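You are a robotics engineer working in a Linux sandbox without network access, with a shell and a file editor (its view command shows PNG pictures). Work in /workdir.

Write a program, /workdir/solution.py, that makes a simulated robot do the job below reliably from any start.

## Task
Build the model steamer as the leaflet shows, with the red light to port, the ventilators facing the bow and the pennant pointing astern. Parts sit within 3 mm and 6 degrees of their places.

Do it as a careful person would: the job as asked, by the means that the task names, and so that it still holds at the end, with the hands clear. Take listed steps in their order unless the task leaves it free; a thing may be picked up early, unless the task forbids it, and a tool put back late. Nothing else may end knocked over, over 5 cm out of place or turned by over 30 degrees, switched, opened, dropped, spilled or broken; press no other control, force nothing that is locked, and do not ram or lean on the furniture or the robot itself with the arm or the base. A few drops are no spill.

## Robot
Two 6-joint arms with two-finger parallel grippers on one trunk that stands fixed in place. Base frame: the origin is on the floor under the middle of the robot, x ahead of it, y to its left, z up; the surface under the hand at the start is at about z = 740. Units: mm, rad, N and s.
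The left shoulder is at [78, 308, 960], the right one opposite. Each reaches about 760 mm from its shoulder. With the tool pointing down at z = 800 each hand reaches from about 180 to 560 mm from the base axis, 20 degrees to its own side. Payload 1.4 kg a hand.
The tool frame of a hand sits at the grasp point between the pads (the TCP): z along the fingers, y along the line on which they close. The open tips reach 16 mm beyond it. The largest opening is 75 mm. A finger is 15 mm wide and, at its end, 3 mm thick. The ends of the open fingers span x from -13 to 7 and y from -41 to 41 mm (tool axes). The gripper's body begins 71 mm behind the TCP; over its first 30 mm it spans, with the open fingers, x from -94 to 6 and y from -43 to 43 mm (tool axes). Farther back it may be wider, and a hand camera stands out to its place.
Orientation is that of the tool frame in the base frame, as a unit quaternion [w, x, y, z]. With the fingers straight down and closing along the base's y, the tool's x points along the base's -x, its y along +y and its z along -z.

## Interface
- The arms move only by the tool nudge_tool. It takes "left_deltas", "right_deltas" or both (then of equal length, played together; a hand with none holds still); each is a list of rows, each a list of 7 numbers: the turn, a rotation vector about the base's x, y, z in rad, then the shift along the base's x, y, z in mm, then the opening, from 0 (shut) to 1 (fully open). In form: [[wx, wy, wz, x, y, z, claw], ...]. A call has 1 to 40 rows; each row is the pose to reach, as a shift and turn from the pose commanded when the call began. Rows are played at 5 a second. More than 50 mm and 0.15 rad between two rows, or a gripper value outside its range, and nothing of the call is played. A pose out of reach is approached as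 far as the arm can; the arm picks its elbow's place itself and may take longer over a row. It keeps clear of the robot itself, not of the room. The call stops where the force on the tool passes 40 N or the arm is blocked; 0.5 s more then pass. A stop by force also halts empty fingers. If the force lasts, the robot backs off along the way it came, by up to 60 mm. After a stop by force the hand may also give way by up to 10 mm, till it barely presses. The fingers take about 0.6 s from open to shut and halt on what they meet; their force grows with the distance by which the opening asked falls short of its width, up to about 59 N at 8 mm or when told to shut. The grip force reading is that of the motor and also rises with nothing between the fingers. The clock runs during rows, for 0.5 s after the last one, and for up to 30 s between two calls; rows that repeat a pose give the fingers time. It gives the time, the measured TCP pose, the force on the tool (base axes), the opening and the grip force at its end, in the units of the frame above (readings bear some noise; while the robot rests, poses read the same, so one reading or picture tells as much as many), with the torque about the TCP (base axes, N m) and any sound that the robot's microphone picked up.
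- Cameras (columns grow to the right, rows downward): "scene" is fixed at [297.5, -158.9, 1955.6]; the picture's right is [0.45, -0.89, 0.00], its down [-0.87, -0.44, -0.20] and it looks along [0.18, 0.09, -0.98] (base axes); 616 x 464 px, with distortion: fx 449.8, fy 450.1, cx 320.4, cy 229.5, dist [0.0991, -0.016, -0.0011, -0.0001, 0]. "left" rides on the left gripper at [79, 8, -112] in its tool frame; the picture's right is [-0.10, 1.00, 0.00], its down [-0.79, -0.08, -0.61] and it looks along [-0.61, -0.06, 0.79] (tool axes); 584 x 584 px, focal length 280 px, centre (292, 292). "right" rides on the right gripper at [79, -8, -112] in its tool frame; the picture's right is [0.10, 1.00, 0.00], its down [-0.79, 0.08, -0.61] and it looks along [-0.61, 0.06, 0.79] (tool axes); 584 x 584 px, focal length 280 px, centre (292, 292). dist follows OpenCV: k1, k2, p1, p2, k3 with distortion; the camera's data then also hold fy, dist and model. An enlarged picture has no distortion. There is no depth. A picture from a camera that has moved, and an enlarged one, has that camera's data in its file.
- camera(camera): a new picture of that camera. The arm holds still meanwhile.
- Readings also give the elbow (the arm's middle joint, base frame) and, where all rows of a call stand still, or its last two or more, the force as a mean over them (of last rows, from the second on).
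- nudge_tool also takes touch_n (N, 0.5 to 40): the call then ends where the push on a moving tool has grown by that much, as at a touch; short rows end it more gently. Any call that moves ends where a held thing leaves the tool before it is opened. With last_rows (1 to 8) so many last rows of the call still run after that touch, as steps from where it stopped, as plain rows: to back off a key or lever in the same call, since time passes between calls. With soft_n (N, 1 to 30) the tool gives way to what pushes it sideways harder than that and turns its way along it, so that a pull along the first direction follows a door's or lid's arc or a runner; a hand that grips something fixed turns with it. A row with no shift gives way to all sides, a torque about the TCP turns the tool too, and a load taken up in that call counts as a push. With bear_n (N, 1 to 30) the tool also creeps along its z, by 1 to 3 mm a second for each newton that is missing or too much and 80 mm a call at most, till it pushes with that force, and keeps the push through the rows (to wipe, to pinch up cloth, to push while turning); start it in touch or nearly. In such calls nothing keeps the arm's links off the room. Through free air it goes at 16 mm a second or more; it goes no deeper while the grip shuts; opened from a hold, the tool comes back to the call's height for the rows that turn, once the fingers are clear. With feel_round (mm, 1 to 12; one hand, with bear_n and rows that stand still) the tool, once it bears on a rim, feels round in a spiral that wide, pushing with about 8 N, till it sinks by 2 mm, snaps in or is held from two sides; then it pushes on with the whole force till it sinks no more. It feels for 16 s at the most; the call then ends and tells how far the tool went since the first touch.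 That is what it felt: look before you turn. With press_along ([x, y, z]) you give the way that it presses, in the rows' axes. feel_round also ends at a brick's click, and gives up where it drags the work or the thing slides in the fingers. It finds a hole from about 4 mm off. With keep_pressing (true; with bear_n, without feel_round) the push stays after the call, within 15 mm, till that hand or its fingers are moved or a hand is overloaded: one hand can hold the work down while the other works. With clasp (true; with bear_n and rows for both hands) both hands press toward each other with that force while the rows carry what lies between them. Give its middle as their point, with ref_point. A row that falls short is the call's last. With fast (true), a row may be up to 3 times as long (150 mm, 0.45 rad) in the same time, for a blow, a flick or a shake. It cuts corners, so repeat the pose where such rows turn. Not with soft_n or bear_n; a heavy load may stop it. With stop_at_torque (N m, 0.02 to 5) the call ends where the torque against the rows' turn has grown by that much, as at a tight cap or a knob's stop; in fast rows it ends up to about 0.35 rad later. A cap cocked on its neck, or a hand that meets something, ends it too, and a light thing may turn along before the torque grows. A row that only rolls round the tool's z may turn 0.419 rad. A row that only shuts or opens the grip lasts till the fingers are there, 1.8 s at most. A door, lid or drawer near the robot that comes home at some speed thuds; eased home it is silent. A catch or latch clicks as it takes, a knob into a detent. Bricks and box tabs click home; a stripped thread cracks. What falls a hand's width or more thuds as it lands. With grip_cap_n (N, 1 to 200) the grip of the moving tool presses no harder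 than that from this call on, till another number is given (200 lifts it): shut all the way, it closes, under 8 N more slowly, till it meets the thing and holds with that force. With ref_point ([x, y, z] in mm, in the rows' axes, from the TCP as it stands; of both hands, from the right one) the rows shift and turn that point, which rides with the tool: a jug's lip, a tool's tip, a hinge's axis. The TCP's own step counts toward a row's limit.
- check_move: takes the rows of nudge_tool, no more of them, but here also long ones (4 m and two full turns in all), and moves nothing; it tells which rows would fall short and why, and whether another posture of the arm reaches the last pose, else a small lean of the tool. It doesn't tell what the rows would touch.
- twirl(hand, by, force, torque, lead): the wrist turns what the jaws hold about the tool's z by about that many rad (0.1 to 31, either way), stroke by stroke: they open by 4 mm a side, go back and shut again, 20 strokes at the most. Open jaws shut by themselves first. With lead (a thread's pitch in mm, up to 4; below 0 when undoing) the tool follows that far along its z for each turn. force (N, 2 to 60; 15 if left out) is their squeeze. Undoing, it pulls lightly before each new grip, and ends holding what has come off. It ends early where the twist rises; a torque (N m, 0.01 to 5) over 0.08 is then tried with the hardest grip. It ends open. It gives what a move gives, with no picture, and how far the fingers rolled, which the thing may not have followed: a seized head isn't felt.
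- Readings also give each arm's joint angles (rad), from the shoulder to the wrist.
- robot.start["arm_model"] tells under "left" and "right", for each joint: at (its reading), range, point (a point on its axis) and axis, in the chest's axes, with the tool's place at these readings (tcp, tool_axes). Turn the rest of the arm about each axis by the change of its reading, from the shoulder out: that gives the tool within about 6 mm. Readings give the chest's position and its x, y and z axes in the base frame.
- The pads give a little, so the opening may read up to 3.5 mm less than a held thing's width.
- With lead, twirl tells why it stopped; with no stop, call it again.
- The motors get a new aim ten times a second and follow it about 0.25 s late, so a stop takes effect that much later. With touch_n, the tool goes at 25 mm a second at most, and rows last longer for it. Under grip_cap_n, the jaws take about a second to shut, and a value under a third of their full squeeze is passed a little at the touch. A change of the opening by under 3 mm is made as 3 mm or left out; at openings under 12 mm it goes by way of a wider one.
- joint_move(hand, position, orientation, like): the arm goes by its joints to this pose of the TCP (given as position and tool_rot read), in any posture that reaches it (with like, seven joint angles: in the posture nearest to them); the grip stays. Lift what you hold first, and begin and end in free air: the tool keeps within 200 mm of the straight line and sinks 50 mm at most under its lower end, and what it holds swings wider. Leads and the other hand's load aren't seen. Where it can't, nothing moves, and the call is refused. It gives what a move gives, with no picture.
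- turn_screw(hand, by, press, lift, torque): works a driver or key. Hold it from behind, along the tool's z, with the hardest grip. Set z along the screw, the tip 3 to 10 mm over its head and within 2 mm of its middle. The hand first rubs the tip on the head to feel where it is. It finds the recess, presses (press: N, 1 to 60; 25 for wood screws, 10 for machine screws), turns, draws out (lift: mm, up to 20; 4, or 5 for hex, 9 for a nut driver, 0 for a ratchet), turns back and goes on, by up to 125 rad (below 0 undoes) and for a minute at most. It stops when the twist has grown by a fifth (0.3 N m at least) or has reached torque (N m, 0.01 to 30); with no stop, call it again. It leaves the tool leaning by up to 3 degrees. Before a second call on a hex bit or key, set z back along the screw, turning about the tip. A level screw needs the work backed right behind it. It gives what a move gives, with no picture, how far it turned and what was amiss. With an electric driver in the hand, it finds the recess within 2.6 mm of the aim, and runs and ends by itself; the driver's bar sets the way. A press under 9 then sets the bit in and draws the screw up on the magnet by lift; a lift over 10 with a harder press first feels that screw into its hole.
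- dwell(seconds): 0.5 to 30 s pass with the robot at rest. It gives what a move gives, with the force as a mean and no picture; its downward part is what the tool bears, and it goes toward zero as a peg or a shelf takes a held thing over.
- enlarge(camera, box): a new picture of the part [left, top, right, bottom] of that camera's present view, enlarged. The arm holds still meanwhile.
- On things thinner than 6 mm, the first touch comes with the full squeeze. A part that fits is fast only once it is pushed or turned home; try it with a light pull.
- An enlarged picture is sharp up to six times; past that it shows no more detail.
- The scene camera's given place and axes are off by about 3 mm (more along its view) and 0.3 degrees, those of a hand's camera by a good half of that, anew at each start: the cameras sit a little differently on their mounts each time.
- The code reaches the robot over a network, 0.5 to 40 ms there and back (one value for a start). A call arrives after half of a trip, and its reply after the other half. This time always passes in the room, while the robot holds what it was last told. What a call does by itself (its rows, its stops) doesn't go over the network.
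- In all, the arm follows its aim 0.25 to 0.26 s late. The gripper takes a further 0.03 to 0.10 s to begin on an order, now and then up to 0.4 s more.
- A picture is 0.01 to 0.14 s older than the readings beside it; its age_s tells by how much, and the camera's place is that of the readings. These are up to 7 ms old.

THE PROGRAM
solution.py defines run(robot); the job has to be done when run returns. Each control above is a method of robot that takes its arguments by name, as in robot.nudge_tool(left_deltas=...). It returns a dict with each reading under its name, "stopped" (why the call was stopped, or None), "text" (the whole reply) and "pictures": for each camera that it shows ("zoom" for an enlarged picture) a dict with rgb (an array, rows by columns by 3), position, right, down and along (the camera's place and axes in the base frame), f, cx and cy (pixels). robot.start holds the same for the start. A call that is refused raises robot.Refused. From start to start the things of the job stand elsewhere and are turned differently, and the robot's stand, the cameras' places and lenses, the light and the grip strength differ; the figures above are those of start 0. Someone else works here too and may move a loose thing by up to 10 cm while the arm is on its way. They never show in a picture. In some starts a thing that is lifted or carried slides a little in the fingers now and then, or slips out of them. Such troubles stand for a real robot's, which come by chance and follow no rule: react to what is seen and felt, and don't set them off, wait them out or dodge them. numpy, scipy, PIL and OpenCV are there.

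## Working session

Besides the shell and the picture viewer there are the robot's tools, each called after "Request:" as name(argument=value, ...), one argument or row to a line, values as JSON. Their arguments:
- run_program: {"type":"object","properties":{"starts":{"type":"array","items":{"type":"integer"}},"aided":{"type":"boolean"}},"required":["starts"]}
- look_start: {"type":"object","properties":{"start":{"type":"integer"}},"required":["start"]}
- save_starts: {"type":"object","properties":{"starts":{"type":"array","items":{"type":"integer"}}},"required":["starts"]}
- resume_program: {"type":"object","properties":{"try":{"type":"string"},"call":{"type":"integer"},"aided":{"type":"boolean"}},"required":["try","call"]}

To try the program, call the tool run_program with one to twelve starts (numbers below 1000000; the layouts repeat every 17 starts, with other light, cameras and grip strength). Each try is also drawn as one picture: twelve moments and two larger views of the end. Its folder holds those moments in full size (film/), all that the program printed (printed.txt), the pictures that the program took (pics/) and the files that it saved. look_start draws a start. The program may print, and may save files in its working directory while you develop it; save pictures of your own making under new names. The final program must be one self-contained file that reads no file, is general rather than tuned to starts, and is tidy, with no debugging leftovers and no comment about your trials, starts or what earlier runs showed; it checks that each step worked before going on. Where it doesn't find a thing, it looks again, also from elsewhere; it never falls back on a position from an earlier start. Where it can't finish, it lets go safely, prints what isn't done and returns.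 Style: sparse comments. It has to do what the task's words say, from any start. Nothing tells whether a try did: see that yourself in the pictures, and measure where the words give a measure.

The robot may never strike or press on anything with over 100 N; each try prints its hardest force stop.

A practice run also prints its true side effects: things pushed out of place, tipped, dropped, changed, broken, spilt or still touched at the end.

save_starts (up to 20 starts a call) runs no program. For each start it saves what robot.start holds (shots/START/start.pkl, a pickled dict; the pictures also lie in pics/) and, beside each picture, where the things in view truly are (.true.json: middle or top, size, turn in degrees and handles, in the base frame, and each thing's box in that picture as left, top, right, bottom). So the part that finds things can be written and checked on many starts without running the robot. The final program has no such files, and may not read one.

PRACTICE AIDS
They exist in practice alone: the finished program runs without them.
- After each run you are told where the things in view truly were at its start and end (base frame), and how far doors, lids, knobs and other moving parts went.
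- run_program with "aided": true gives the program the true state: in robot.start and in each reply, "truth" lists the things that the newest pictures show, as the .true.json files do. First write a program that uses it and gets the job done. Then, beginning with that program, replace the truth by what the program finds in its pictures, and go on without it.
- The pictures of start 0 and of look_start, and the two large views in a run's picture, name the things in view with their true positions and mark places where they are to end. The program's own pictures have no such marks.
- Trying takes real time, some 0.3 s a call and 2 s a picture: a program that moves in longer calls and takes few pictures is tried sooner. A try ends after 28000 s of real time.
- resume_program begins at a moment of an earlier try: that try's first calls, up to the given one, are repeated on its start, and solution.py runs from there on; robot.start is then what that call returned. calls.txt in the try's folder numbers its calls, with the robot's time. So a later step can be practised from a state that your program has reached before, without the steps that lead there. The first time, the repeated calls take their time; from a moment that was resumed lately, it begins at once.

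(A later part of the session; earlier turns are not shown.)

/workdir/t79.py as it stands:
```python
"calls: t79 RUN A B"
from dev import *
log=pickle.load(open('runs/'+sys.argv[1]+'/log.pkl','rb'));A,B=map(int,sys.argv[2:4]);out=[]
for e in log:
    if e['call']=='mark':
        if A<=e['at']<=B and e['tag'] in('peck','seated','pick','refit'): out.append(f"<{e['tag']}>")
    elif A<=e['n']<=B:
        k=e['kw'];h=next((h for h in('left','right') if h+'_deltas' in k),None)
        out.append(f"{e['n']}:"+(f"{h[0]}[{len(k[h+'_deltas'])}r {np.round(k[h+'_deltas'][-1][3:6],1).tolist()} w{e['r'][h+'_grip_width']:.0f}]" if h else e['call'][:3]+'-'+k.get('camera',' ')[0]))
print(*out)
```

Request:
run_program(
  starts=[100,106,102,105,103,79],
  aided=true,
)

```text
start 100: the program ran to its end; ended at 524 s after 286 calls; force stops 0; side effects: none; picture: runs/028_start100/film.png
truly, at the start (base frame, mm): long saloon middle [360.0, 305.0, 764.0], turned -90.0 degrees; boat deck middle [440.0, -260.0, 768.0], turned -90.0 degrees; wheelhouse middle [481.0, 397.0, 769.0], turned 179.0 degrees; stern cabin middle [466.0, 222.0, 761.0], turned -97.0 degrees; funnel middle [729.0, 374.0, 774.0], turned 18.0 degrees; brass binnacle middle [639.0, 315.0, 760.0], turned -132.0 degrees; capstan middle [409.0, 206.0, 759.0], turned -173.0 degrees; red side light middle [525.0, -223.0, 759.0], turned 103.0 degrees; cowl ventilator middle [548.0, -279.0, 772.0], turned -127.0 degrees; lifeboat middle [399.0, -40.0, 761.0], turned 142.0 degrees; hatch cover middle [481.0, -62.0, 758.0], turned -13.0 degrees; green side light middle [357.0, -427.0, 749.0], turned 144.0 degrees; cowl ventilator middle [544.0, -346.0, 772.0], turned 138.0 degrees; lifeboat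 middle [341.0, 30.0, 761.0], turned 142.0 degrees; hatch cover middle [400.0, -116.0, 758.0], turned -10.0 degrees; foremast middle [340.0, -210.0, 826.0], turned -90.0 degrees
truly, at the end (base frame, mm): long saloon middle [360.0, 305.0, 764.0], turned -90.0 degrees; boat deck middle [440.0, -260.0, 768.0], turned -90.0 degrees; wheelhouse middle [481.0, 397.0, 769.0], turned 179.0 degrees; stern cabin middle [466.0, 222.0, 761.0], turned -97.0 degrees; funnel middle [729.0, 374.0, 774.0], turned 18.0 degrees; brass binnacle middle [639.0, 315.0, 760.0], turned -131.0 degrees; capstan middle [409.0, 206.0, 759.0], turned -173.0 degrees; red side light middle [525.0, -223.0, 759.0], turned 103.0 degrees; cowl ventilator middle [548.0, -280.0, 772.0], turned -127.0 degrees; lifeboat middle [399.0, -40.0, 761.0], turned 142.0 degrees; hatch cover middle [481.0, -62.0, 758.0], turned -13.0 degrees; green side light middle [357.0, -427.0, 749.0], turned 144.0 degrees; cowl ventilator middle [544.0, -346.0, 772.0], turned 138.0 degrees; lifeboat middle [341.0, 30.0, 761.0], turned 142.0 degrees; hatch cover middle [400.0, -116.0, 758.0], turned -10.0 degrees; foremast middle [580.0, -125.0, 889.0], turned -75.0 degrees
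[15, 16, 17]
calls 286 pics 102 t 523.8 cpu 104 MB 358

start 106: the program ran to its end; ended at 414 s after 235 calls; force stops 0; side effects: none; picture: runs/028_start106/film.png
truly, at the start (base frame, mm): long saloon middle [360.0, 305.0, 764.0], turned -90.0 degrees; boat deck middle [450.0, -322.0, 768.0], turned 91.0 degrees; wheelhouse middle [504.0, 503.0, 759.0], turned -85.0 degrees; stern cabin middle [440.0, 261.0, 761.0], turned -88.0 degrees; funnel middle [747.0, 427.0, 774.0], turned -156.0 degrees; brass binnacle middle [429.0, 301.0, 760.0], turned 106.0 degrees; capstan middle [560.0, 300.0, 759.0], turned 39.0 degrees; red side light middle [402.0, -150.0, 759.0], turned 20.0 degrees; cowl ventilator middle [562.0, -233.0, 772.0], turned -170.0 degrees; lifeboat middle [336.0, 158.0, 761.0], turned -102.0 degrees; hatch cover middle [459.0, -59.0, 758.0], turned -71.0 degrees; green side light middle [549.0, -431.0, 749.0], turned -3.0 degrees; cowl ventilator middle [556.0, -338.0, 772.0], turned -31.0 degrees; lifeboat middle [391.0, 153.0, 761.0], turned 81.0 degrees; hatch cover middle [361.0, 20.0, 758.0], turned 128.0 degrees; foremast middle [340.0, -210.0, 826.0], turned -90.0 degrees
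truly, at the end (base frame, mm): long saloon middle [360.0, 305.0, 764.0], turned -90.0 degrees; boat deck middle [450.0, -322.0, 768.0], turned 91.0 degrees; wheelhouse middle [504.0, 503.0, 759.0], turned -85.0 degrees; stern cabin middle [440.0, 261.0, 761.0], turned -88.0 degrees; funnel middle [747.0, 427.0, 774.0], turned -156.0 degrees; brass binnacle middle [429.0, 301.0, 760.0], turned 106.0 degrees; capstan middle [560.0, 300.0, 759.0], turned 39.0 degrees; red side light middle [402.0, -150.0, 759.0], turned 21.0 degrees; cowl ventilator middle [562.0, -233.0, 772.0], turned -170.0 degrees; lifeboat middle [336.0, 158.0, 761.0], turned -102.0 degrees; hatch cover middle [459.0, -59.0, 758.0], turned -71.0 degrees; green side light middle [549.0, -431.0, 749.0], turned -3.0 degrees; cowl ventilator middle [557.0, -338.0, 772.0], turned -31.0 degrees; lifeboat middle [391.0, 153.0, 761.0], turned 81.0 degrees; hatch cover middle [361.0, 20.0, 758.0], turned 128.0 degrees; foremast middle [580.0, -125.0, 889.0], turned -82.0 degrees
[15, 16, 17]
calls 235 pics 103 t 414.0 cpu 102 MB 361

start 102: the program ran to its end; ended at 364 s after 201 calls; force stops 0; side effects: none; picture: runs/028_start102/film.png
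truly, at the start (base frame, mm): long saloon middle [384.0, 247.0, 764.0], turned 47.0 degrees; boat deck middle [440.0, -360.0, 768.0], turned -90.0 degrees; wheelhouse middle [539.0, 388.0, 759.0], turned 3.0 degrees; stern cabin middle [466.0, 117.0, 761.0], turned 74.0 degrees; funnel middle [626.0, 358.0, 774.0], turned -105.0 degrees; brass binnacle middle [561.0, 220.0, 760.0], turned 176.0 degrees; capstan middle [641.0, 214.0, 759.0], turned 83.0 degrees; red side light middle [640.0, -380.0, 759.0], turned -72.0 degrees; cowl ventilator middle [534.0, -374.0, 772.0], turned -53.0 degrees; lifeboat middle [396.0, 19.0, 761.0], turned -101.0 degrees; hatch cover middle [353.0, 111.0, 758.0], turned 10.0 degrees; green side light middle [545.0, -484.0, 749.0], turned 107.0 degrees; cowl ventilator middle [531.0, -442.0, 772.0], turned 147.0 degrees; lifeboat middle [408.0, -158.0, 761.0], turned -180.0 degrees; hatch cover middle [368.0, -57.0, 758.0], turned -83.0 degrees; foremast middle [340.0, -310.0, 826.0], turned -90.0 degrees
truly, at the end (base frame, mm): long saloon middle [384.0, 247.0, 764.0], turned 47.0 degrees; boat deck middle [440.0, -360.0, 768.0], turned -90.0 degrees; wheelhouse middle [539.0, 388.0, 759.0], turned 3.0 degrees; stern cabin middle [466.0, 117.0, 761.0], turned 74.0 degrees; funnel middle [626.0, 358.0, 774.0], turned -105.0 degrees; brass binnacle middle [561.0, 220.0, 760.0], turned 176.0 degrees; capstan middle [641.0, 214.0, 759.0], turned 83.0 degrees; cowl ventilator middle [534.0, -374.0, 772.0], turned -53.0 degrees; lifeboat middle [396.0, 19.0, 761.0], turned -101.0 degrees; hatch cover middle [353.0, 111.0, 758.0], turned 10.0 degrees; green side light middle [545.0, -484.0, 749.0], turned 107.0 degrees; cowl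 ventilator middle [531.0, -442.0, 772.0], turned 147.0 degrees; lifeboat middle [408.0, -158.0, 761.0], turned -179.0 degrees; hatch cover middle [368.0, -57.0, 758.0], turned -83.0 degrees; foremast middle [580.0, -225.0, 889.0], turned 61.0 degrees; mainmast middle [580.0, 68.0, 885.0], turned 18.0 degrees
[15, 16, 17]
calls 201 pics 107 t 364.4 cpu 115 MB 362

start 105: the program ran to its end; ended at 329 s after 185 calls; force stops 0; side effects: none; picture: runs/028_start105/film.png
truly, at the start (base frame, mm): long saloon middle [380.0, 228.0, 764.0], turned -139.0 degrees; boat deck middle [440.0, -360.0, 768.0], turned -90.0 degrees; wheelhouse middle [442.0, 353.0, 759.0], turned -57.0 degrees; stern cabin middle [489.0, 112.0, 761.0], turned -95.0 degrees; funnel middle [679.0, 335.0, 774.0], turned 44.0 degrees; brass binnacle middle [559.0, 191.0, 760.0], turned 164.0 degrees; red side light middle [431.0, -225.0, 759.0], turned 151.0 degrees; cowl ventilator middle [564.0, -414.0, 772.0], turned 40.0 degrees; lifeboat middle [321.0, -164.0, 761.0], turned -34.0 degrees; hatch cover middle [480.0, -176.0, 758.0], turned -145.0 degrees; green side light middle [591.0, -448.0, 759.0], turned -92.0 degrees; cowl ventilator middle [521.0, -433.0, 772.0], turned -164.0 degrees; lifeboat middle [378.0, -36.0, 761.0], turned 160.0 degrees; hatch cover middle [397.0, -162.0, 758.0], turned -71.0 degrees; foremast middle [340.0, -310.0, 826.0], turned -90.0 degrees; mainmast middle [340.0, -360.0, 822.0], turned -90.0 degrees
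truly, at the end (base frame, mm): long saloon middle [380.0, 228.0, 764.0], turned -139.0 degrees; boat deck middle [440.0, -360.0, 768.0], turned -90.0 degrees; wheelhouse middle [442.0, 353.0, 759.0], turned -57.0 degrees; stern cabin middle [489.0, 112.0, 761.0], turned -95.0 degrees; funnel middle [679.0, 335.0, 774.0], turned 44.0 degrees; brass binnacle middle [559.0, 191.0, 760.0], turned 164.0 degrees; capstan middle [641.0, 201.0, 759.0], turned 93.0 degrees; red side light middle [431.0, -225.0, 759.0], turned 151.0 degrees; cowl ventilator middle [564.0, -414.0, 772.0], turned 40.0 degrees; lifeboat middle [321.0, -164.0, 761.0], turned -34.0 degrees; hatch cover middle [480.0, -176.0, 758.0], turned -145.0 degrees; green side light middle [591.0, -448.0, 759.0], turned -92.0 degrees; cowl ventilator middle [520.0, -433.0, 772.0], turned -164.0 degrees; lifeboat middle [378.0, -36.0, 761.0], turned 160.0 degrees; hatch cover middle [397.0, -162.0, 758.0], turned -71.0 degrees; foremast middle [580.0, -225.0, 889.0], turned 110.0 degrees
[15, 16, 17]
calls 185 pics 98 t 328.5 cpu 110 MB 360

start 103: the program ran to its end; ended at 533 s after 298 calls; force stops 0; side effects: none; picture: runs/028_start103/film.png
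truly, at the start (base frame, mm): long saloon middle [360.0, 255.0, 764.0], turned -90.0 degrees; boat deck middle [440.0, -310.0, 768.0], turned -90.0 degrees; wheelhouse middle [400.0, 397.0, 759.0], turned -159.0 degrees; stern cabin middle [445.0, 235.0, 761.0], turned -90.0 degrees; funnel middle [633.0, 397.0, 774.0], turned -130.0 degrees; brass binnacle middle [319.0, 86.0, 760.0], turned 112.0 degrees; capstan middle [466.0, 167.0, 759.0], turned -66.0 degrees; red side light middle [446.0, -136.0, 759.0], turned 146.0 degrees; cowl ventilator middle [587.0, -303.0, 772.0], turned 96.0 degrees; lifeboat middle [380.0, 133.0, 761.0], turned -52.0 degrees; hatch cover middle [468.0, -82.0, 758.0], turned -69.0 degrees; green side light middle [565.0, -456.0, 749.0], turned 94.0 degrees; cowl ventilator middle [597.0, -373.0, 772.0], turned 1.0 degrees; lifeboat middle [380.0, 40.0, 761.0], turned 102.0 degrees; hatch cover middle [324.0, -94.0, 758.0], turned -39.0 degrees; foremast middle [340.0, -260.0, 826.0], turned -90.0 degrees
truly, at the end (base frame, mm): long saloon middle [360.0, 255.0, 764.0], turned -90.0 degrees; boat deck middle [440.0, -310.0, 768.0], turned -90.0 degrees; wheelhouse middle [400.0, 397.0, 759.0], turned -159.0 degrees; stern cabin middle [445.0, 235.0, 761.0], turned -90.0 degrees; funnel middle [633.0, 397.0, 774.0], turned -130.0 degrees; brass binnacle middle [319.0, 86.0, 760.0], turned 112.0 degrees; capstan middle [466.0, 167.0, 759.0], turned -66.0 degrees; red side light middle [446.0, -136.0, 759.0], turned 146.0 degrees; cowl ventilator middle [587.0, -303.0, 772.0], turned 96.0 degrees; lifeboat middle [380.0, 133.0, 761.0], turned -52.0 degrees; hatch cover middle [468.0, -82.0, 758.0], turned -69.0 degrees; green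 side light middle [565.0, -456.0, 749.0], turned 94.0 degrees; cowl ventilator middle [597.0, -373.0, 772.0], turned 1.0 degrees; lifeboat middle [380.0, 40.0, 761.0], turned 102.0 degrees; hatch cover middle [324.0, -94.0, 758.0], turned -39.0 degrees; foremast middle [580.0, -175.0, 889.0], turned 36.0 degrees
[15, 16, 17]
calls 298 pics 162 t 533.1 cpu 191 MB 392

start 79: the program ran to its end; ended at 497 s after 280 calls; force stops 0; side effects: none; picture: runs/028_start79/film.png
truly, at the start (base frame, mm): long saloon middle [360.0, 305.0, 764.0], turned -90.0 degrees; boat deck middle [440.0, -260.0, 768.0], turned -90.0 degrees; wheelhouse middle [466.0, 374.0, 769.0], turned 75.0 degrees; stern cabin middle [445.0, 285.0, 761.0], turned -90.0 degrees; funnel middle [757.0, 394.0, 774.0], turned -130.0 degrees; brass binnacle middle [360.0, 201.0, 760.0], turned -91.0 degrees; capstan middle [464.0, 229.0, 759.0], turned -141.0 degrees; red side light middle [622.0, -225.0, 759.0], turned -94.0 degrees; cowl ventilator middle [418.0, -369.0, 762.0], turned 92.0 degrees; lifeboat middle [412.0, -123.0, 761.0], turned 92.0 degrees; hatch cover middle [331.0, 137.0, 758.0], turned 70.0 degrees; green side light middle [603.0, -355.0, 759.0], turned 104.0 degrees; cowl ventilator middle [580.0, -276.0, 772.0], turned -40.0 degrees; lifeboat middle [415.0, -23.0, 761.0], turned 87.0 degrees; hatch cover middle [473.0, -47.0, 758.0], turned -78.0 degrees; foremast middle [340.0, -210.0, 826.0], turned -90.0 degrees
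truly, at the end (base frame, mm): long saloon middle [360.0, 305.0, 764.0], turned -90.0 degrees; boat deck middle [440.0, -260.0, 768.0], turned -90.0 degrees; wheelhouse middle [466.0, 374.0, 769.0], turned 75.0 degrees; stern cabin middle [445.0, 285.0, 761.0], turned -90.0 degrees; funnel middle [757.0, 394.0, 774.0], turned -130.0 degrees; brass binnacle middle [360.0, 201.0, 760.0], turned -91.0 degrees; capstan middle [464.0, 229.0, 759.0], turned -141.0 degrees; red side light middle [622.0, -225.0, 759.0], turned -94.0 degrees; cowl ventilator middle [418.0, -369.0, 762.0], turned 92.0 degrees; lifeboat middle [412.0, -123.0, 761.0], turned 92.0 degrees; hatch cover middle [331.0, 137.0, 758.0], turned 70.0 degrees; green side light middle [603.0, -355.0, 759.0], turned 104.0 degrees; cowl ventilator middle [581.0, -276.0, 772.0], turned -40.0 degrees; lifeboat middle [415.0, -23.0, 761.0], turned 88.0 degrees; hatch cover middle [473.0, -47.0, 758.0], turned -78.0 degrees; foremast middle [580.0, -125.0, 889.0], turned -59.0 degrees
[15, 16, 17]
calls 280 pics 125 t 497.3 cpu 126 MB 358
```

```bash
cd /workdir && for s in 100 106 79 102 105 103; do echo "== $s"; grep -v -E "^ship|^fingers|survey" runs/028_start$s/notes.txt | sed -E 's/ +/ /g; s/\[ /[/g; s/\. / /g' | grep -E "STEP 17|TRIAL|drew|TROUBLE|above|NOT|seated fl|slid|peck [1-9]" | cut -c1-115; done
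```

```text
== 100
 drew [-1.9 -1.5 1.1 4.4 0 28.9] [-0.4, 0.3, -0.6]
 drew [-4 -1.9 -0 6 -13 37.9] [2.2, -3.2, -0.7]
 from above [329.97 -240.02 -0.02] lean 1 yaw 0 114
STEP 17 n 114 pick flagstaff r w6 t35>36 ln0 e144/141 fr20/20 c15 ->[330 -240 0.]t0
 drew [-0.9 -2.4 0 6.3 -0.7 26.1] [-0.2, 0.5, 1.6]
STEP 17 n 125 hold flagstaff r w6 t37>37 ln-0 e141/141 fr20/20 c0 ->[330 -240 0.]t0
 from above [329.65 -238.49 17.37] lean 5 yaw 123 149
STEP 17 n 151 pick flagstaff l w6 t70>66 ln0 e81/122 fr20/12 c10
STEP 17 n 154 pick flagstaff l w6 t60>60 ln0 e65/112 fr11/6 c10
TRIAL 0 0 moved [0.1 0 0 -0.1 0.2 0.3] F [1.5, -3.7, -1.8]
TRIAL 4 4 moved [-0.1 -0.2 0.2 0.8 -0.6 11.6] F [0.3, -1.5, -2.3]
TRIAL 3 0 moved [-0.1 -0.3 -0.1 0.9 -0.6 8.4] F [1.0, -4.0, -2.3]
TRIAL 2.5 5 moved [-0.2 -0.2 -0.1 0.3 -0.7 9.8] F [2.6, -7.3, -3.0]
TRIAL 0 0 moved [0 -0 0.1 0 0 0.3] F [1.9, -2.0, -1.0]
TRIAL 4 4 moved [-0.1 -0.2 0.1 0.7 -0.8 9.1] F [-2.2, 4.4, -1.1]
TRIAL 3 0 moved [-0.1 -0.3 0 0.6 -0.5 9.3] F [-3.4, 7.0, 1.0]
TRIAL 2.5 5 moved [0.1 -0.1 -0 0.3 -0.2 1.6] F [-2.4, 6.2, -3.4]
TRIAL 4 8 moved [-0.2 -0.2 0 0.6 -0.9 11.2] F [-0.5, 0.5, -1.4]
TRIAL 4 4 moved [-0.1 -0.3 0.1 1.3 -0.6 13.3] F [0.2, -1.8, -2.2]
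TRIAL 2.5 5 moved [-0.1 -0.3 -0 0.7 -0.5 7.4] F [-2.6, 5.0, 0.9]
TRIAL 4 8 moved [-0.2 -0.2 0.1 0.6 -0.5 2.5] F [2.7, -5.9, -4.8]
 drew [-4.1 -1.8 0 5.8 -11.7 38.1] [2.0, -6.8, -3.2]
STEP 17 n 258 hold flagstaff l w6 t60>60 ln0 e110/110 fr8/8 c4
 peck 1 n1 lead 22 land [-0.1 0.2] rot [0.2 -0.5 0.9] h 28 -> [-0.8 -0.2 14.4]
 from above [-208.08 -0.01 62.61] lean 1 yaw -179 281
 seated flagstaff sup 0.83 n 356 v2 [-0.5 -0.1 1 -0.1 0.2 0.4]
== 106
 drew [-2 -1.6 0.9 4.1 0.1 27.6] [1.3, 1.7, -0.1]
 drew [-3.8 -2 -0.2 6.4 -13.2 32.4] [5.0, -7.4, -1.7]
 from above [330.02 -239.97 -0.02] lean 1 yaw 0 114
STEP 17 n 114 pick flagstaff r w6 t13>12 ln0 e123/102 fr20/20 c16 ->[330 -240 0.]t0
 drew [0.9 -1.7 0.1 4.3 2.3 24.3] [-1.0, 0.6, 1.1]
STEP 17 n 125 hold flagstaff r w6 t13>13 ln-0 e102/102 fr20/20 c0 ->[330 -240 0.]t0
 from above [330.35 -240.03 0.04] lean 1 yaw 95 146
STEP 17 n 147 pick flagstaff l w6 t60>60 ln0 e70/114 fr20/8 c11
TRIAL 0 0 moved [0.3 0.2 -0.1 -0.6 0.8 0.8] F [-0.1, -0.7, 0.4]
TRIAL 4 4 moved [-0.4 -0.1 -0.2 0.1 -1.4 11.6] F [0.8, -0.8, -2.4]
TRIAL 3 0 moved [-0.3 -0.2 -0.1 0.5 -1.6 11.9] F [-0.1, 1.4, -1.4]
TRIAL 2.5 5 moved [-0.3 -0.1 -0 0.6 -1.1 8.4] F [1.0, -2.1, -0.7]
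TRIAL 0 0 moved [0.2 0.1 0 -0.3 0.4 0.5] F [0.4, -1.4, 0.5]
TRIAL 4 4 moved [-0.5 -0.1 -0 0.9 -2.1 13.1] F [-1.9, 3.9, -1.5]
TRIAL 3 0 moved [-1.4 -0.6 -0.2 1.3 -4.1 18.2] F [-2.6, 4.7, -1.5]
 drew [-6.3 -3.1 -0.3 7.5 -17.6 55.6] [0.9, -1.1, -0.3]
STEP 17 n 199 hold flagstaff l w6 t60>60 ln-0 e112/112 fr8/8 c5
 slid [-8.84 7.02 -4.98 2.75 -0.8 -3.07]
STEP 17 n 204 hold flagstaff l w6 t67>67 ln1 e122/122 fr20/20 c4
 from above [-208.19 0.01 62.58] lean 0 yaw -177 230
 seated flagstaff sup 0.81 n 362 v2 [-0.1 -0.1 2.8 -0.1 0.4 0.3]
== 79
 drew [-2.1 -0.3 1 2.8 -2 27.3] [1.0, 1.9, -0.7]
 drew [-3.1 -1.8 -0.1 5.7 -11 34.2] [0.1, -0.4, -2.0]
 from above [329.98 -240 -0.03] lean 1 yaw 0 118
STEP 17 n 118 pick flagstaff r w6 t13>12 ln0 e126/107 fr20/20 c17 ->[330 -240 0.]t0
 drew [0.8 -1.1 0 2.5 2.1 21.9] [-1.8, 1.0, 0.1]
STEP 17 n 128 hold flagstaff r w6 t13>13 ln-0 e106/106 fr20/20 c0 ->[330 -240 0.]t0
 from above [330.32 -240.02 0.01] lean 0 yaw 88 149
STEP 17 n 150 pick flagstaff l w6 t60>60 ln0 e68/113 fr20/8 c11
TRIAL 0 0 moved [0.2 0.2 -0 -0.4 0.2 1.6] F [0.8, -2.3, 0.2]
TRIAL 4 4 moved [-0.6 -0.1 0.1 0.6 -1.9 13.6] F [0.0, 1.0, -1.7]
TRIAL 3 0 moved [-0.4 -0.1 -0.2 0.1 -1.5 11 ] F [-0.4, 0.3, -0.9]
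TRIAL 2.5 5 moved [-0.4 -0.1 0 0.6 -1.2 9.2] F [-0.2, 1.5, -2.0]
TRIAL 0 0 moved [0 0.1 0 -0.2 0.1 0.5] F [1.8, -4.0, -0.5]
TRIAL 4 4 moved [-5.4 -2.6 -0.3 5.9 -14.2 41.9] F [2.3, -3.3, -1.8]
 drew [-6.5 -3.3 -0.2 6.9 -14.8 56.9] [-2.3, 3.7, -0.1]
STEP 17 n 196 hold flagstaff l w6 t61>61 ln1 e114/114 fr8/8 c5
 slid [-1.31 6.87 -0.37 3.19 -0.33 -2.94]
STEP 17 n 201 hold flagstaff l w6 t68>68 ln0 e120/120 fr12/12 c4
 from above [-208.08 0.02 62.61] lean 1 yaw 159 221
 seated flagstaff sup 0.87 n 335 v2 [-1 -0.1 -20.8 -0 0.1 0.2]
 NOT home
STEP 17 n 223 pick flagstaff l w6 t66>66 ln0 e123/118 fr20/12 c9
 seated flagstaff sup 0.68 n 497 v2 [-1 -0 -21.2 -0 0.2 0.1]
 NOT home
TRIAL 3 0 moved [-0.2 -0.8 -0 0.9 -0.4 12.2] F [0.2, -0.6, -0.8]
TRIAL 2.5 5 moved [-0.1 -0.6 0 1.1 -0.3 12.9] F [-1.1, 0.5, 0.7]
TRIAL 4 8 moved [-0.2 -1.7 0 3.4 -0.4 17.4] F [-6.0, 1.1, -1.6]
 drew [-1 -6.7 0.1 15.4 -2.1 51.7] [-2.3, 1.3, -2.8]
STEP 17 n 251 hold flagstaff l w6 t67>67 ln-0 e119/119 fr12/12 c4
 slid [-2.36 1.66 -1.03 -0.33 -0.29 -0.04]
STEP 17 n 255 hold flagstaff l w6 t69>69 ln0 e121/121 fr12/12 c4
 from above [-208.11 0.16 62.57] lean 2 yaw -179 275
 seated flagstaff sup 0.64 n 355 v2 [-1.7 -0.8 1.4 -0.1 0 0.2]
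== 102
 drew [-2.1 -0.8 0.9 3.8 -1.2 27.2] [1.3, 1.8, -0.4]
 drew [-1 -1.4 0.1 5.3 -2 23.9] [1.8, 1.7, -0.7]
 from above [329.96 -239.99 0.01] lean 1 yaw 0 112
STEP 17 n 112 pick flagstaff r w6 t17>16 ln-5 e120/105 fr20/20 c12 ->[280 -240 0.]t6
 drew [-1.2 -1 0.2 5.1 -3.3 23.8] [0.0, 0.3, 0.9]
STEP 17 n 123 hold flagstaff r w6 t16>16 ln-5 e105/105 fr20/20 c0 ->[280 -240 0.]t6
 from above [277.65 -241.3 15.22] lean 5 yaw -150 144
STEP 17 n 144 pick flagstaff r w6 t64>66 ln0 e149/62 fr20/12 c11
TROUBLE 147 the flagstaff is not where it was
 from above [279.1 -241.93 -0.86] lean 7 yaw -150 159
STEP 17 n 159 pick flagstaff r w6 t59>66 ln0 e144/62 fr20/12 c12
 drew [-0.1 -2.9 0.4 8.1 -1.5 26.8] [0.2, -0.5, 1.4]
STEP 17 n 172 hold flagstaff r w6 t66>66 ln-0 e62/62 fr12/12 c4
 from above [-208.18 0.05 62.57] lean 0 yaw 180 195
 seated flagstaff sup 0.76 n 348 v2 [-0.3 -0 -0.3 0.1 0.2 0.1]
== 105
 drew [-1.2 1.8 0.5 -3.7 -3.1 25.2] [-0.5, -1.4, 0.4]
 drew [-1.1 -1.2 0 4.1 -2.6 23.9] [-1.8, -0.6, -0.2]
 from above [329.98 -240.01 -0.02] lean 2 yaw 0 111
STEP 17 n 111 pick flagstaff r w6 t34>33 ln-5 e124/102 fr18/20 c12 ->[280 -240 0.]t6
 drew [-2 -0.2 0.3 1.4 -4 26 ] [-0.3, 0.7, -0.4]
STEP 17 n 121 hold flagstaff r w6 t38>38 ln-6 e98/98 fr12/12 c0 ->[280 -240 0.]t6
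 from above [283.02 -243.26 0.87] lean 22 yaw -169 145
STEP 17 n 145 pick flagstaff r w6 t38>60 ln0 e149/71 fr20/4 c12
 drew [-0.5 -2.9 0.2 12 -3.3 25.8] [1.9, -0.9, 0.4]
STEP 17 n 157 hold flagstaff r w6 t58>58 ln-0 e69/69 fr4/4 c8
 from above [-207.88 -0.05 62.55] lean 1 yaw -180 179
 seated flagstaff sup 0.86 n 345 v2 [-1.5 0 -0.2 -0.2 -0.1 0.2]
== 103
 drew [-0.2 1.9 -0.2 -6 -1.5 24.5] [-0.5, -0.2, 0.3]
 drew [-0.7 -0.3 0.2 1.4 -1.7 19.4] [-0.3, 1.8, 0.0]
 from above [330 -240.01 -0 ] lean 2 yaw 0 114
STEP 17 n 114 pick flagstaff r w6 t8>10 ln6 e123/110 fr20/20 c13 ->[230 -240 0.]t6
 drew [0.5 -0.7 0 2.3 1 21.7] [0.9, -0.7, 0.5]
STEP 17 n 125 hold flagstaff r w6 t10>10 ln6 e109/109 fr20/20 c0 ->[230 -240 0.]t6
 from above [229.68 -236.56 15.71] lean 5 yaw 122 149
STEP 17 n 151 pick flagstaff l w6 t64>66 ln0 e90/120 fr13/12 c9
STEP 17 n 154 pick flagstaff l w6 t62>60 ln0 e88/109 fr10/6 c10
TRIAL 0 0 moved [0.3 0.2 0 -0.6 0.7 2.4] F [1.3, -2.3, 0.0]
TROUBLE 168 the part has left the fingers
TROUBLE 177 no place to look from
 from above [222.26 -255.29 16.81] lean 28 yaw 116 257
STEP 17 n 258 pick flagstaff l w6 t47>72 ln0 e66/123 fr20/12 c7
STEP 17 n 261 pick flagstaff l w6 t51>72 ln0 e72/123 fr11/12 c7
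 drew [-4.7 -2.5 0 7.7 -15.7 45.2] [1.1, -0.7, -1.7]
STEP 17 n 271 hold flagstaff l w6 t72>72 ln-0 e123/123 fr12/12 c5
 from above [-207.95 -0.02 62.59] lean 2 yaw -178 293
 seated flagstaff sup 0.79 n 346 v2 [-1.6 0.1 1.6 -0.2 -0.1 0.3]
```

```bash
cd /workdir && sed -n '60,260p' src/i_search.py
```

```text
        for points, colour in sorted(solids, key=lambda solid: solid[0][:, 2].min()):
            cv2.fillPoly(front, self.corners(points), int(colour) + 1)
        for colour in np.unique(front[front > 0]) - 1:
            near = cv2.dilate((front == colour + 1).astype(np.uint8), np.ones((int(2 * self.scale) * 2 + 3,) * 2)) > 0
            self.explained[near] = np.maximum(self.explained[near], self.likes[colour, self.shade[near]] + 6)
            self.shows[near & (self.shows != self.HIDDEN)] = self.ON_PART

    def odds(self, colours, at=np.s_[:, :]):
        """How much pixels speak for these colours, from -1 to 1."""
        return np.clip((self.likes[colours, self.shade[at]].astype(np.float32) - self.explained[at]) / 36, -1, 1)

    def match(self, shape, Ts, chosen, in_front=False):
        """For each pose: the pixels that speak for it less those against, the open pixels, and all its pixels."""
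        pic = self.pic
        R = Ts[:, :3, :3].transpose(0, 2, 1)
        P = shape.skin[chosen] @ R + Ts[:, None, :3, 3]
        uv, depth = pic.project(P)
        facing = ((pic.T[:3, 3] - P) * (shape.skin_normal[chosen] @ R)).sum(2)
        area = np.maximum(facing, 0) * pic.f ** 2 / np.maximum(depth, 30) ** 3
        u, v = np.clip(uv + 0.5, 0, pic.size - 1).astype(int).transpose(2, 0, 1)
        odds, shows = self.odds(shape.skin_colour[chosen], (v, u)), self.shows[v, u]
        seen = area * pic.inside(uv, 0) * (shows != self.HIDDEN) * np.where((shows == self.ON_PART) & (odds < 0.1), 1.0 if in_front else 0.25, 1)
        return (seen * odds).sum(1), seen.sum(1), area.sum(1)

    def seeds(self, kind):
        """Pixels around which the kind's colours gather, and how strongly."""
        shape = kind.shape
        shares = np.bincount(shape.skin_colour, 1.2 + shape.skin_normal[:, 2])
        shares = shares / shares.sum()
        blur = self.scale * np.sort(shape.high - shape.low)[1:].mean() / 3.5
        shrink = max(1, int(blur / 2.5))
        found = 0
        for colour in np.flatnonzero(shares > 0.04):
            dense = cv2.blur(np.maximum(self.odds(colour), 0) * (self.shows >= self.ON_TABLE), (shrink, shrink))
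            near, far = (cv2.GaussianBlur(dense[::shrink, ::shrink], (0, 0), k * blur / shrink) for k in (1, 3))
            found = found + np.sqrt(shares[colour] * np.clip(near - 0.7 * far, 0, shares[colour]))
        peaks = np.argwhere((found >= cv2.dilate(found, np.ones((9, 9)))) & (found > 0.22))
        return [(found[v, u], np.array([u, v]) * shrink) for v, u in peaks]


def best_views(views, shape, T, count):
    """The views that show most of a body, each from another place."""
    areas = np.array([view.match(shape, T[None], slice(0, 200))[1:] for view in views])[..., 0]
    seen, whole = areas.T
    for i in np.flatnonzero(seen):
        seen[i] *= unhidden(views[i].pic.T[:3, 3], apply(T, shape.skin[:30]), views[i].hull).mean()
    chosen = []
    for i in np.argsort(-seen ** 2 / np.maximum(whole, 1e-6)):
        fresh = all(view.pic.f != views[i].pic.f or norm(view.pic.T - views[i].pic.T) > 5 for view in chosen)
        if fresh and len(chosen) < count and seen[i] > 0.4 * whole[i] > 0:
            chosen.append(views[i])
    return chosen


def laid(kind, Rs, places, ground):
    """Poses with these turns, the middle over these places, lowered onto the ground."""
    Ts = np.tile(np.eye(4), (len(Rs), 1, 1))
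    Ts[:, :3, :3] = Rs
    Ts[:, :2, 3] = places - (Rs @ kind.shape.centre)[:, :2]
    P = kind.rim @ Rs.transpose(0, 2, 1) + Ts[:, None, :3, 3]
    Ts[:, 2, 3] = (ground.heights.ravel()[ground.cells(P)] - P[..., 2]).max(1)
    return Ts


def distinct(kind, Ts, scores, keep):
    """The indices of the best poses that differ from each other."""
    best = []
    for i in np.argsort(-scores)[:150]:
        if len(best) < keep and not (best and kind.apart(Ts[i], Ts[best]).min() < 0.4 * kind.shape.radius):
            best.append(i)
    return best


def uneven(kind, T, ground):
    return np.ptp(ground.levels[2][ground.cells(apply(T, kind.rim))]) > 2


def guesses(site, views, kind, place, ray, ground):
    """For each way of lying, the poses near a line of sight in which the kind's colours match the views best."""
    shape, yaws = kind.shape, [rz(a * DEG) for a in range(0, 360, 15)]
    groups = [[R @ rest[:3, :3] for R in yaws[:1 if kind.round and abs(rest[2, 2]) > 0.99 else None]] for rest in kind.rests]
    x, y, z = apply(inv(site.ship), place)
    for distance, outward in ((x - MAT[0], 180), (MAT[1] - x, 0), (y - MAT[2], -90), (MAT[3] - y, 90)):
        if abs(distance) < shape.radius and z < 50:
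            turn = site.ship[:3, :3] @ rz(outward * DEG)
            steepest = min(30 * DEG, 16 / shape.radius)
            groups += [[turn @ ry(k * steepest) @ turn.T @ R for R in groups[0]] for k in (0.5, 1)]
    views = best_views(views, shape, pose(place - shape.centre), 2)
    step, found, rng = 0.22 * shape.radius, [], np.random.default_rng(0)
    grid = np.array(list(itertools.product((-2, -1, 0, 1, 2), repeat=2))) * step
    level_moves = np.array(list(itertools.product((-1, 0, 1), (-1, 0, 1), [0], [0], (-1, 0, 1))))
    groups = [(Rs, level_moves) for Rs in groups]
    if place[2] > MAT_TOP + 50 or site.surveys > 1 and uneven(kind, pose(place - shape.centre), ground):
        groups += [(Rotation.random(200, rng).as_matrix(), np.r_[np.zeros((1, 5)), rng.normal(0, (1, 1, 2, 2, 2), (70, 5))])]
    for Rs, moves in groups if views else []:
        height = apply(laid(kind, np.array(Rs[:1]), place[:2], ground)[0], shape.centre)[2]
        middle = place + ray * (height - place[2]) / ray[2]
        Rs, places = np.repeat(Rs, len(grid), 0), np.tile(middle[:2] + grid, (len(Rs), 1))
        for size, keep, samples in ((0.5, 6, 80), (0.3, 4, 250), (0.2, 3, 400), (0.1, 3, 400), (0, 2, 400)):
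            Ts = laid(kind, Rs, places, ground)
            scores = sum(view.match(shape, Ts, slice(0, samples))[0] for view in views)
            best = distinct(kind, Ts, scores, keep)
            turns = Rotation.from_rotvec(moves[:, 2:] * size * 15 * DEG).as_matrix()
            Rs, places = (turns @ Rs[best, None]).reshape(-1, 3, 3), (places[best, None] + moves[:, :2] * size * step).reshape(-1, 2)
        found += [(scores[i] + 1e9 * (not found), Ts[i]) for i in best]
    return [T for score, T in sorted(found, key=lambda guess: -guess[0])[:7] if score > 0]


def leaning_in(socket, toward):
    """The motion by which the thin flagstaff falls against the rim of a mast's hole; toward the rack's corners it leans farther."""
    lean = math.atan((0.28 if socket[2, 3] < MAT_TOP + 30 else 0.15) / np.abs(rz(toward)[:, 0] @ socket[:3, :2]).max())
    return twist(np.r_[rz(toward)[:, 1] * lean, 0, 0, 0], socket[:3, 3] + 11.5 * UP)


def standing(site, views, name, near=None):
    """Poses of a part on the pegs or in the holes that take it."""
    kind, found = site.kinds[name], []
    spins = [pose(R=rz(a * DEG)) for a in range(0, 360, 360 if kind.round else 180 if kind.pegs_apart else 15)]
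    for socket, lead, owner in site.sockets(name):
        shown = best_views(views, kind.shape, socket, 2) if near is None or norm((socket[:3, 3] - near)[:2]) < 35 else []
        if shown:
            leans = [leaning_in(socket, yaw_of(socket) + a * DEG) for a in range(0, 360, 5)] if name == 'flagstaff' != owner else []
            Ts = np.array([lean @ socket @ spin for lean in [np.eye(4), *leans] for spin in spins])
            scores = sum(view.match(kind.shape, Ts, slice(0, 400))[0] for view in shown)
            found += [Ts[i] for i in distinct(kind, Ts, scores, 4) if scores[i] > 0]
    return found


class Find:
    """A pose of a part, refined on the views, and how well they bear it out."""

    def __init__(self, site, views, name, T):
        shape = site.kinds[name].shape
        self.name, self.score, self.sure, self.likely, self.T = name, -np.inf, False, False, T
        views, blockers = best_views(views, shape, T, 3), site.blockers()
        if not views:
            return
        middle = apply(T, shape.centre)
        self.T = align([view.pic for view in views], [(shape, T)], middle, spread((4, 4, 10), (4, 4, 1.5)), blockers,
                       np.clip(shape.radius / 5, 3.5, 9), most=150, finest=3 / views[0].scale).move @ T
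        sums = []
        for view in views:
            fit = align([view.pic], [(shape, self.T)], middle, spread(0.3, 0.7), blockers, 0, most=150, finest=max(0.5, 2.5 / view.scale))
            eye, T = view.pic.T[:3, 3], fit.move @ self.T
            own = np.flatnonzero(unhidden(eye, apply(T, shape.skin[:400]), [(shape, T, 0.0)]))
            shown = own[unhidden(eye, apply(T, shape.skin[own]), blockers)]
            areas = np.r_[view.match(shape, T[None], shown, True)[:2]], view.match(shape, T[None], own)[2]
            sums.append([*np.r_[areas] * shape.patch * max(1, len(shape.skin) / 400), fit.count * fit.support, fit.count])
        good, seen, whole, hits, count = np.array(sums).T
        self.colour, self.support = good.sum() / max(seen.sum(), 1), hits.sum() / max(count.sum(), 1)
        self.score = (good.sum() + 0.3 * seen.sum()) * self.support * (1 + 0.25 * self.T[2, 2])
        self.shown, least = min(1, (seen / np.maximum(whole, 1)).max()), min(0.1, 0.72 - self.support)
        self.likely = self.colour > least - 0.1 and self.support > 0.3
        self.sure = self.colour > least and self.support > 0.42 and self.shown > 0.5 and (self.colour + self.support) * self.shown ** 0.5 > 0.75


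def refined(site, views, name, starts):
    """Finds from these poses; one that lies upside down is also tried upright."""
    finds, flip = [Find(site, views, name, T) for T in starts], twist(np.r_[math.pi, 0, 0, 0, 0, 0], site.kinds[name].shape.centre)
    return finds + [Find(site, views, name, find.T @ flip) for find in finds if find.likely and find.T[2, 2] < -0.9]


def places(views, kind, ground):
    """Where the kind's colours gather, first the plainest places and those on which most views agree: the place and the line of sight."""
    seeds = [(strength * view.scale ** 0.15, k, view.pic.rays(uv)) for k, view in enumerate(views) for strength, uv in view.seeds(kind)]
    seeds = sorted(seeds, key=lambda seed: -seed[0])[:150]
    eyes = np.array([view.pic.T[:3, 3] for view in views])
    spots = np.array([ground.hit(eyes[k], ray, min(kind.shape.centre[2], 20)) for _, k, ray in seeds])
    votes = []
    for spot, (strength, k, _) in zip(spots, seeds):
        others = {tuple(eyes[j].round(-1)): s for s, j, ray in seeds[::-1] if norm(eyes[j] - eyes[k]) > 30
                  and norm(np.cross(unit(ray), spot - eyes[j])) < 0.5 * kind.shape.radius + 5}
        votes.append(strength + 0.5 * sum(sorted(others.values())[-2:]))
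    ranks = np.minimum(np.argsort(np.argsort(votes)[::-1]), 3 * np.arange(len(votes)) + 1.5)
    return [(spots[i], seeds[i][2]) for i in np.argsort(ranks)]


def candidates(site, views, name, ground, tried):
    """Finds of a part at its sockets, where it was, and at four more of the places that show its colours."""
    kind, most = site.kinds[name], len(tried) + 4
    starts = standing(site, views, name) + [part.T for part in site.former if part.name == name]
    for place, ray in places(views, kind, ground):
        aloft = place[2] > MAT_TOP + 70 and name not in site.handled
        if len(tried) < most and not aloft and all(norm(place - other) > 0.7 * kind.shape.radius + 5 for other in tried):
            tried.append(place)
            starts += guesses(site, views, kind, place, ray, ground)
    return refined(site, views, name, [T for T in starts if name in site.handled or apply(T, kind.rim)[:, 2].min() < MAT_TOP + 40])


def discover(site, views, names):
    """Finds parts of these names in the views, the most evident first, and adds them to the site; gives the doubtful finds."""
    names, tried, doubtful = list(names), {name: [] for name in names}, []
    ground = site.room(surveyed=True)
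    for view in views:
        view.cover([(p.shape, p.T) for p in site.lying()])
    for wanted in (BIG, *[set(names)] * 4):
        finds = [find for name in sorted(set(names) & set(wanted)) for find in candidates(site, views, name, ground, tried[name])]
        while any(find.sure for find in finds):
            best = max(finds, key=lambda find: (find.sure, find.score))
            part = Part(best.name, site.kinds[best.name], best.T)
            part.find = best  #D
```

```bash
cd /workdir && export OMP_NUM_THREADS=1 OPENBLAS_NUM_THREADS=1 && cat t56.py | head -30; sed -n '/STEP 17 n 114/,$p' runs/028_start103/notes.txt | cut -c1-140 | head -30; python3 t79.py 028_start103 143 180 | fold -w 200
```

```text
"t56 RUN SCALE N...: belief drawn on the pictures of the looks that hold these calls (w: wide only, z: zoom only)"
from dev import *
d='runs/'+sys.argv[1];log=loadlog(d);site=Site(NS(start=start_of(int(d.split('start')[1])%17)));ims=[]
es=[e for e in log if e['call']!='mark']
for a in sys.argv[3:]:
    n=int(a.rstrip('wzp'));arm,pics=moment(site,log,n)
    bodies=[(site.slipway,site.ship)]+[(p.shape,arm.pose()@arm.grip if p is arm.held else p.T) for p in site.parts if p is not arm.mate.held]
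    for p in pics[:1] if 'w' in a else pics[-1:] if 'z' in a else pics:
        ims.append(draw(p,[] if 'p' in a else bodies,[(site.belly,site.ship,0)],label=a))
mont(ims,3 if len(ims)!=4 else 2,'v/m.png',float(sys.argv[2]))
STEP 17 n 114 pick flagstaff r w6 t8>10 ln6 e123/110 fr20/20 c13 ->[ 230. -240.    0.]t6
  drew [ 0.5 -0.7  0.   2.3  1.  21.7] [0.9, -0.7, 0.5]
LIFT flagstaff True
STEP 17 n 125 hold flagstaff r w6 t10>10 ln6 e109/109 fr20/20 c0 ->[ 230. -240.    0.]t6
  peck 0 n5 lead 20 land [ 0.8 -0. ] rot [-0.3 -0.8 -0.8] h 27 -> [-3.9 -1.6  9.2]
  in drop 0.0 h -0.5 seen [ 0.4 -0.2  0.4  0.5  1.1  0.2]
  from above [ 229.68 -236.56   15.71] lean 5 yaw 122 149
STEP 17 n 151 pick flagstaff l w6 t64>66 ln0 e90/120 fr13/12 c9
  changed [ -5.84   2.2  -12.06   4.17   3.49 -17.2 ]
STEP 17 n 154 pick flagstaff l w6 t62>60 ln0 e88/109 fr10/6 c10
TRIAL 0 0 moved [ 0.3  0.2  0.  -0.6  0.7  2.4] F [1.3, -2.3, 0.0]
TROUBLE 168 the part has left the fingers
look_around: missing []
TROUBLE 177 no place to look from
NO PLAN flagstaff
look_around: missing ['flagstaff']
survey: missing []
  from above [ 222.26 -255.29   16.81] lean 28 yaw 116 257
STEP 17 n 258 pick flagstaff l w6 t47>72 ln0 e66/123 fr20/12 c7
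  changed [ -1.3   -6.9    4.72   8.1   -3.12 -15.15]
STEP 17 n 261 pick flagstaff l w6 t51>72 ln0 e72/123 fr11/12 c7
  drew [ -4.7  -2.5   0.    7.7 -15.7  45.2] [1.1, -0.7, -1.7]
LIFT flagstaff True
STEP 17 n 271 hold flagstaff l w6 t72>72 ln-0 e123/123 fr12/12 c5
  peck 0 n3 lead 22 land [ 0.3 -0.2] rot [-1.4 -1.2  0.1] h 31 -> [-0.8  0.3 12.9]
  in drop 0.0 h -0.2 seen [ 0.5 -1.  -0.8  0.4  0.4 -0. ]
  from above [-207.95   -0.02   62.59] lean 2 yaw -178 293
  seated flagstaff sup 0.79 n 346 v2 [-1.6  0.1  1.6 -0.2 -0.1  0.3]
143:enl-r 144:enl-l 145:r[1r [0.0, 0.0, 0.0] w24] 146:r[13r [7.6, 0.0, 44.4] w24] 147:r[11r [42.0, 21.3, -16.3] w24] 148:cam-r 149:enl-r <refit> 150:r[16r [40.9, -175.1, 191.7] w24] 151:r[1r [0.0, 0.0
, 0.0] w75] 152:l[25r [-119.9, -641.6, -218.9] w21] 153:cam-l 154:enl-l <refit> 155:l[5r [2.7, -1.8, -18.8] w18] 156:cam-l 157:enl-l <refit> 158:l[9r [10.0, -15.9, -9.7] w18] 159:l[9r [12.4, -17.3, -1
0.7] w18] 160:l[1r [0.0, 0.0, 0.0] w5] <pick> 161:l[8r [-1.3, -1.0, 9.2] w5] 162:l[5r [-0.5, -0.3, -8.0] w5] 163:l[1r [0.0, 0.0, 0.0] w20] 164:l[9r [-11.5, 18.0, 10.6] w20] 165:l[9r [11.3, -18.9, -7.9
] w20] 166:l[4r [-0.1, 1.5, -0.4] w20] 167:l[1r [0.0, 0.0, 0.0] w0] 168:l[16r [8.2, -15.6, 45.7] w0] 169:l[3r [0.0, 0.0, 0.0] w0] 170:l[40r [-29.5, 826.1, 184.0] w75] 171:l[6r [-133.5, 5.8, 12.7] w75]
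 172:r[16r [-90.0, 157.3, -26.9] w75] 173:cam-r 174:enl-r 175:enl-r 176:enl-r 177:r[16r [90.0, -157.3, 26.8] w75] 178:r[21r [-255.9, -135.5, -10.4] w75] 179:r[2r [4.4, -3.5, -1.9] w75] 180:l[21r [558.
6, -151.5, -161.0] w75]
```

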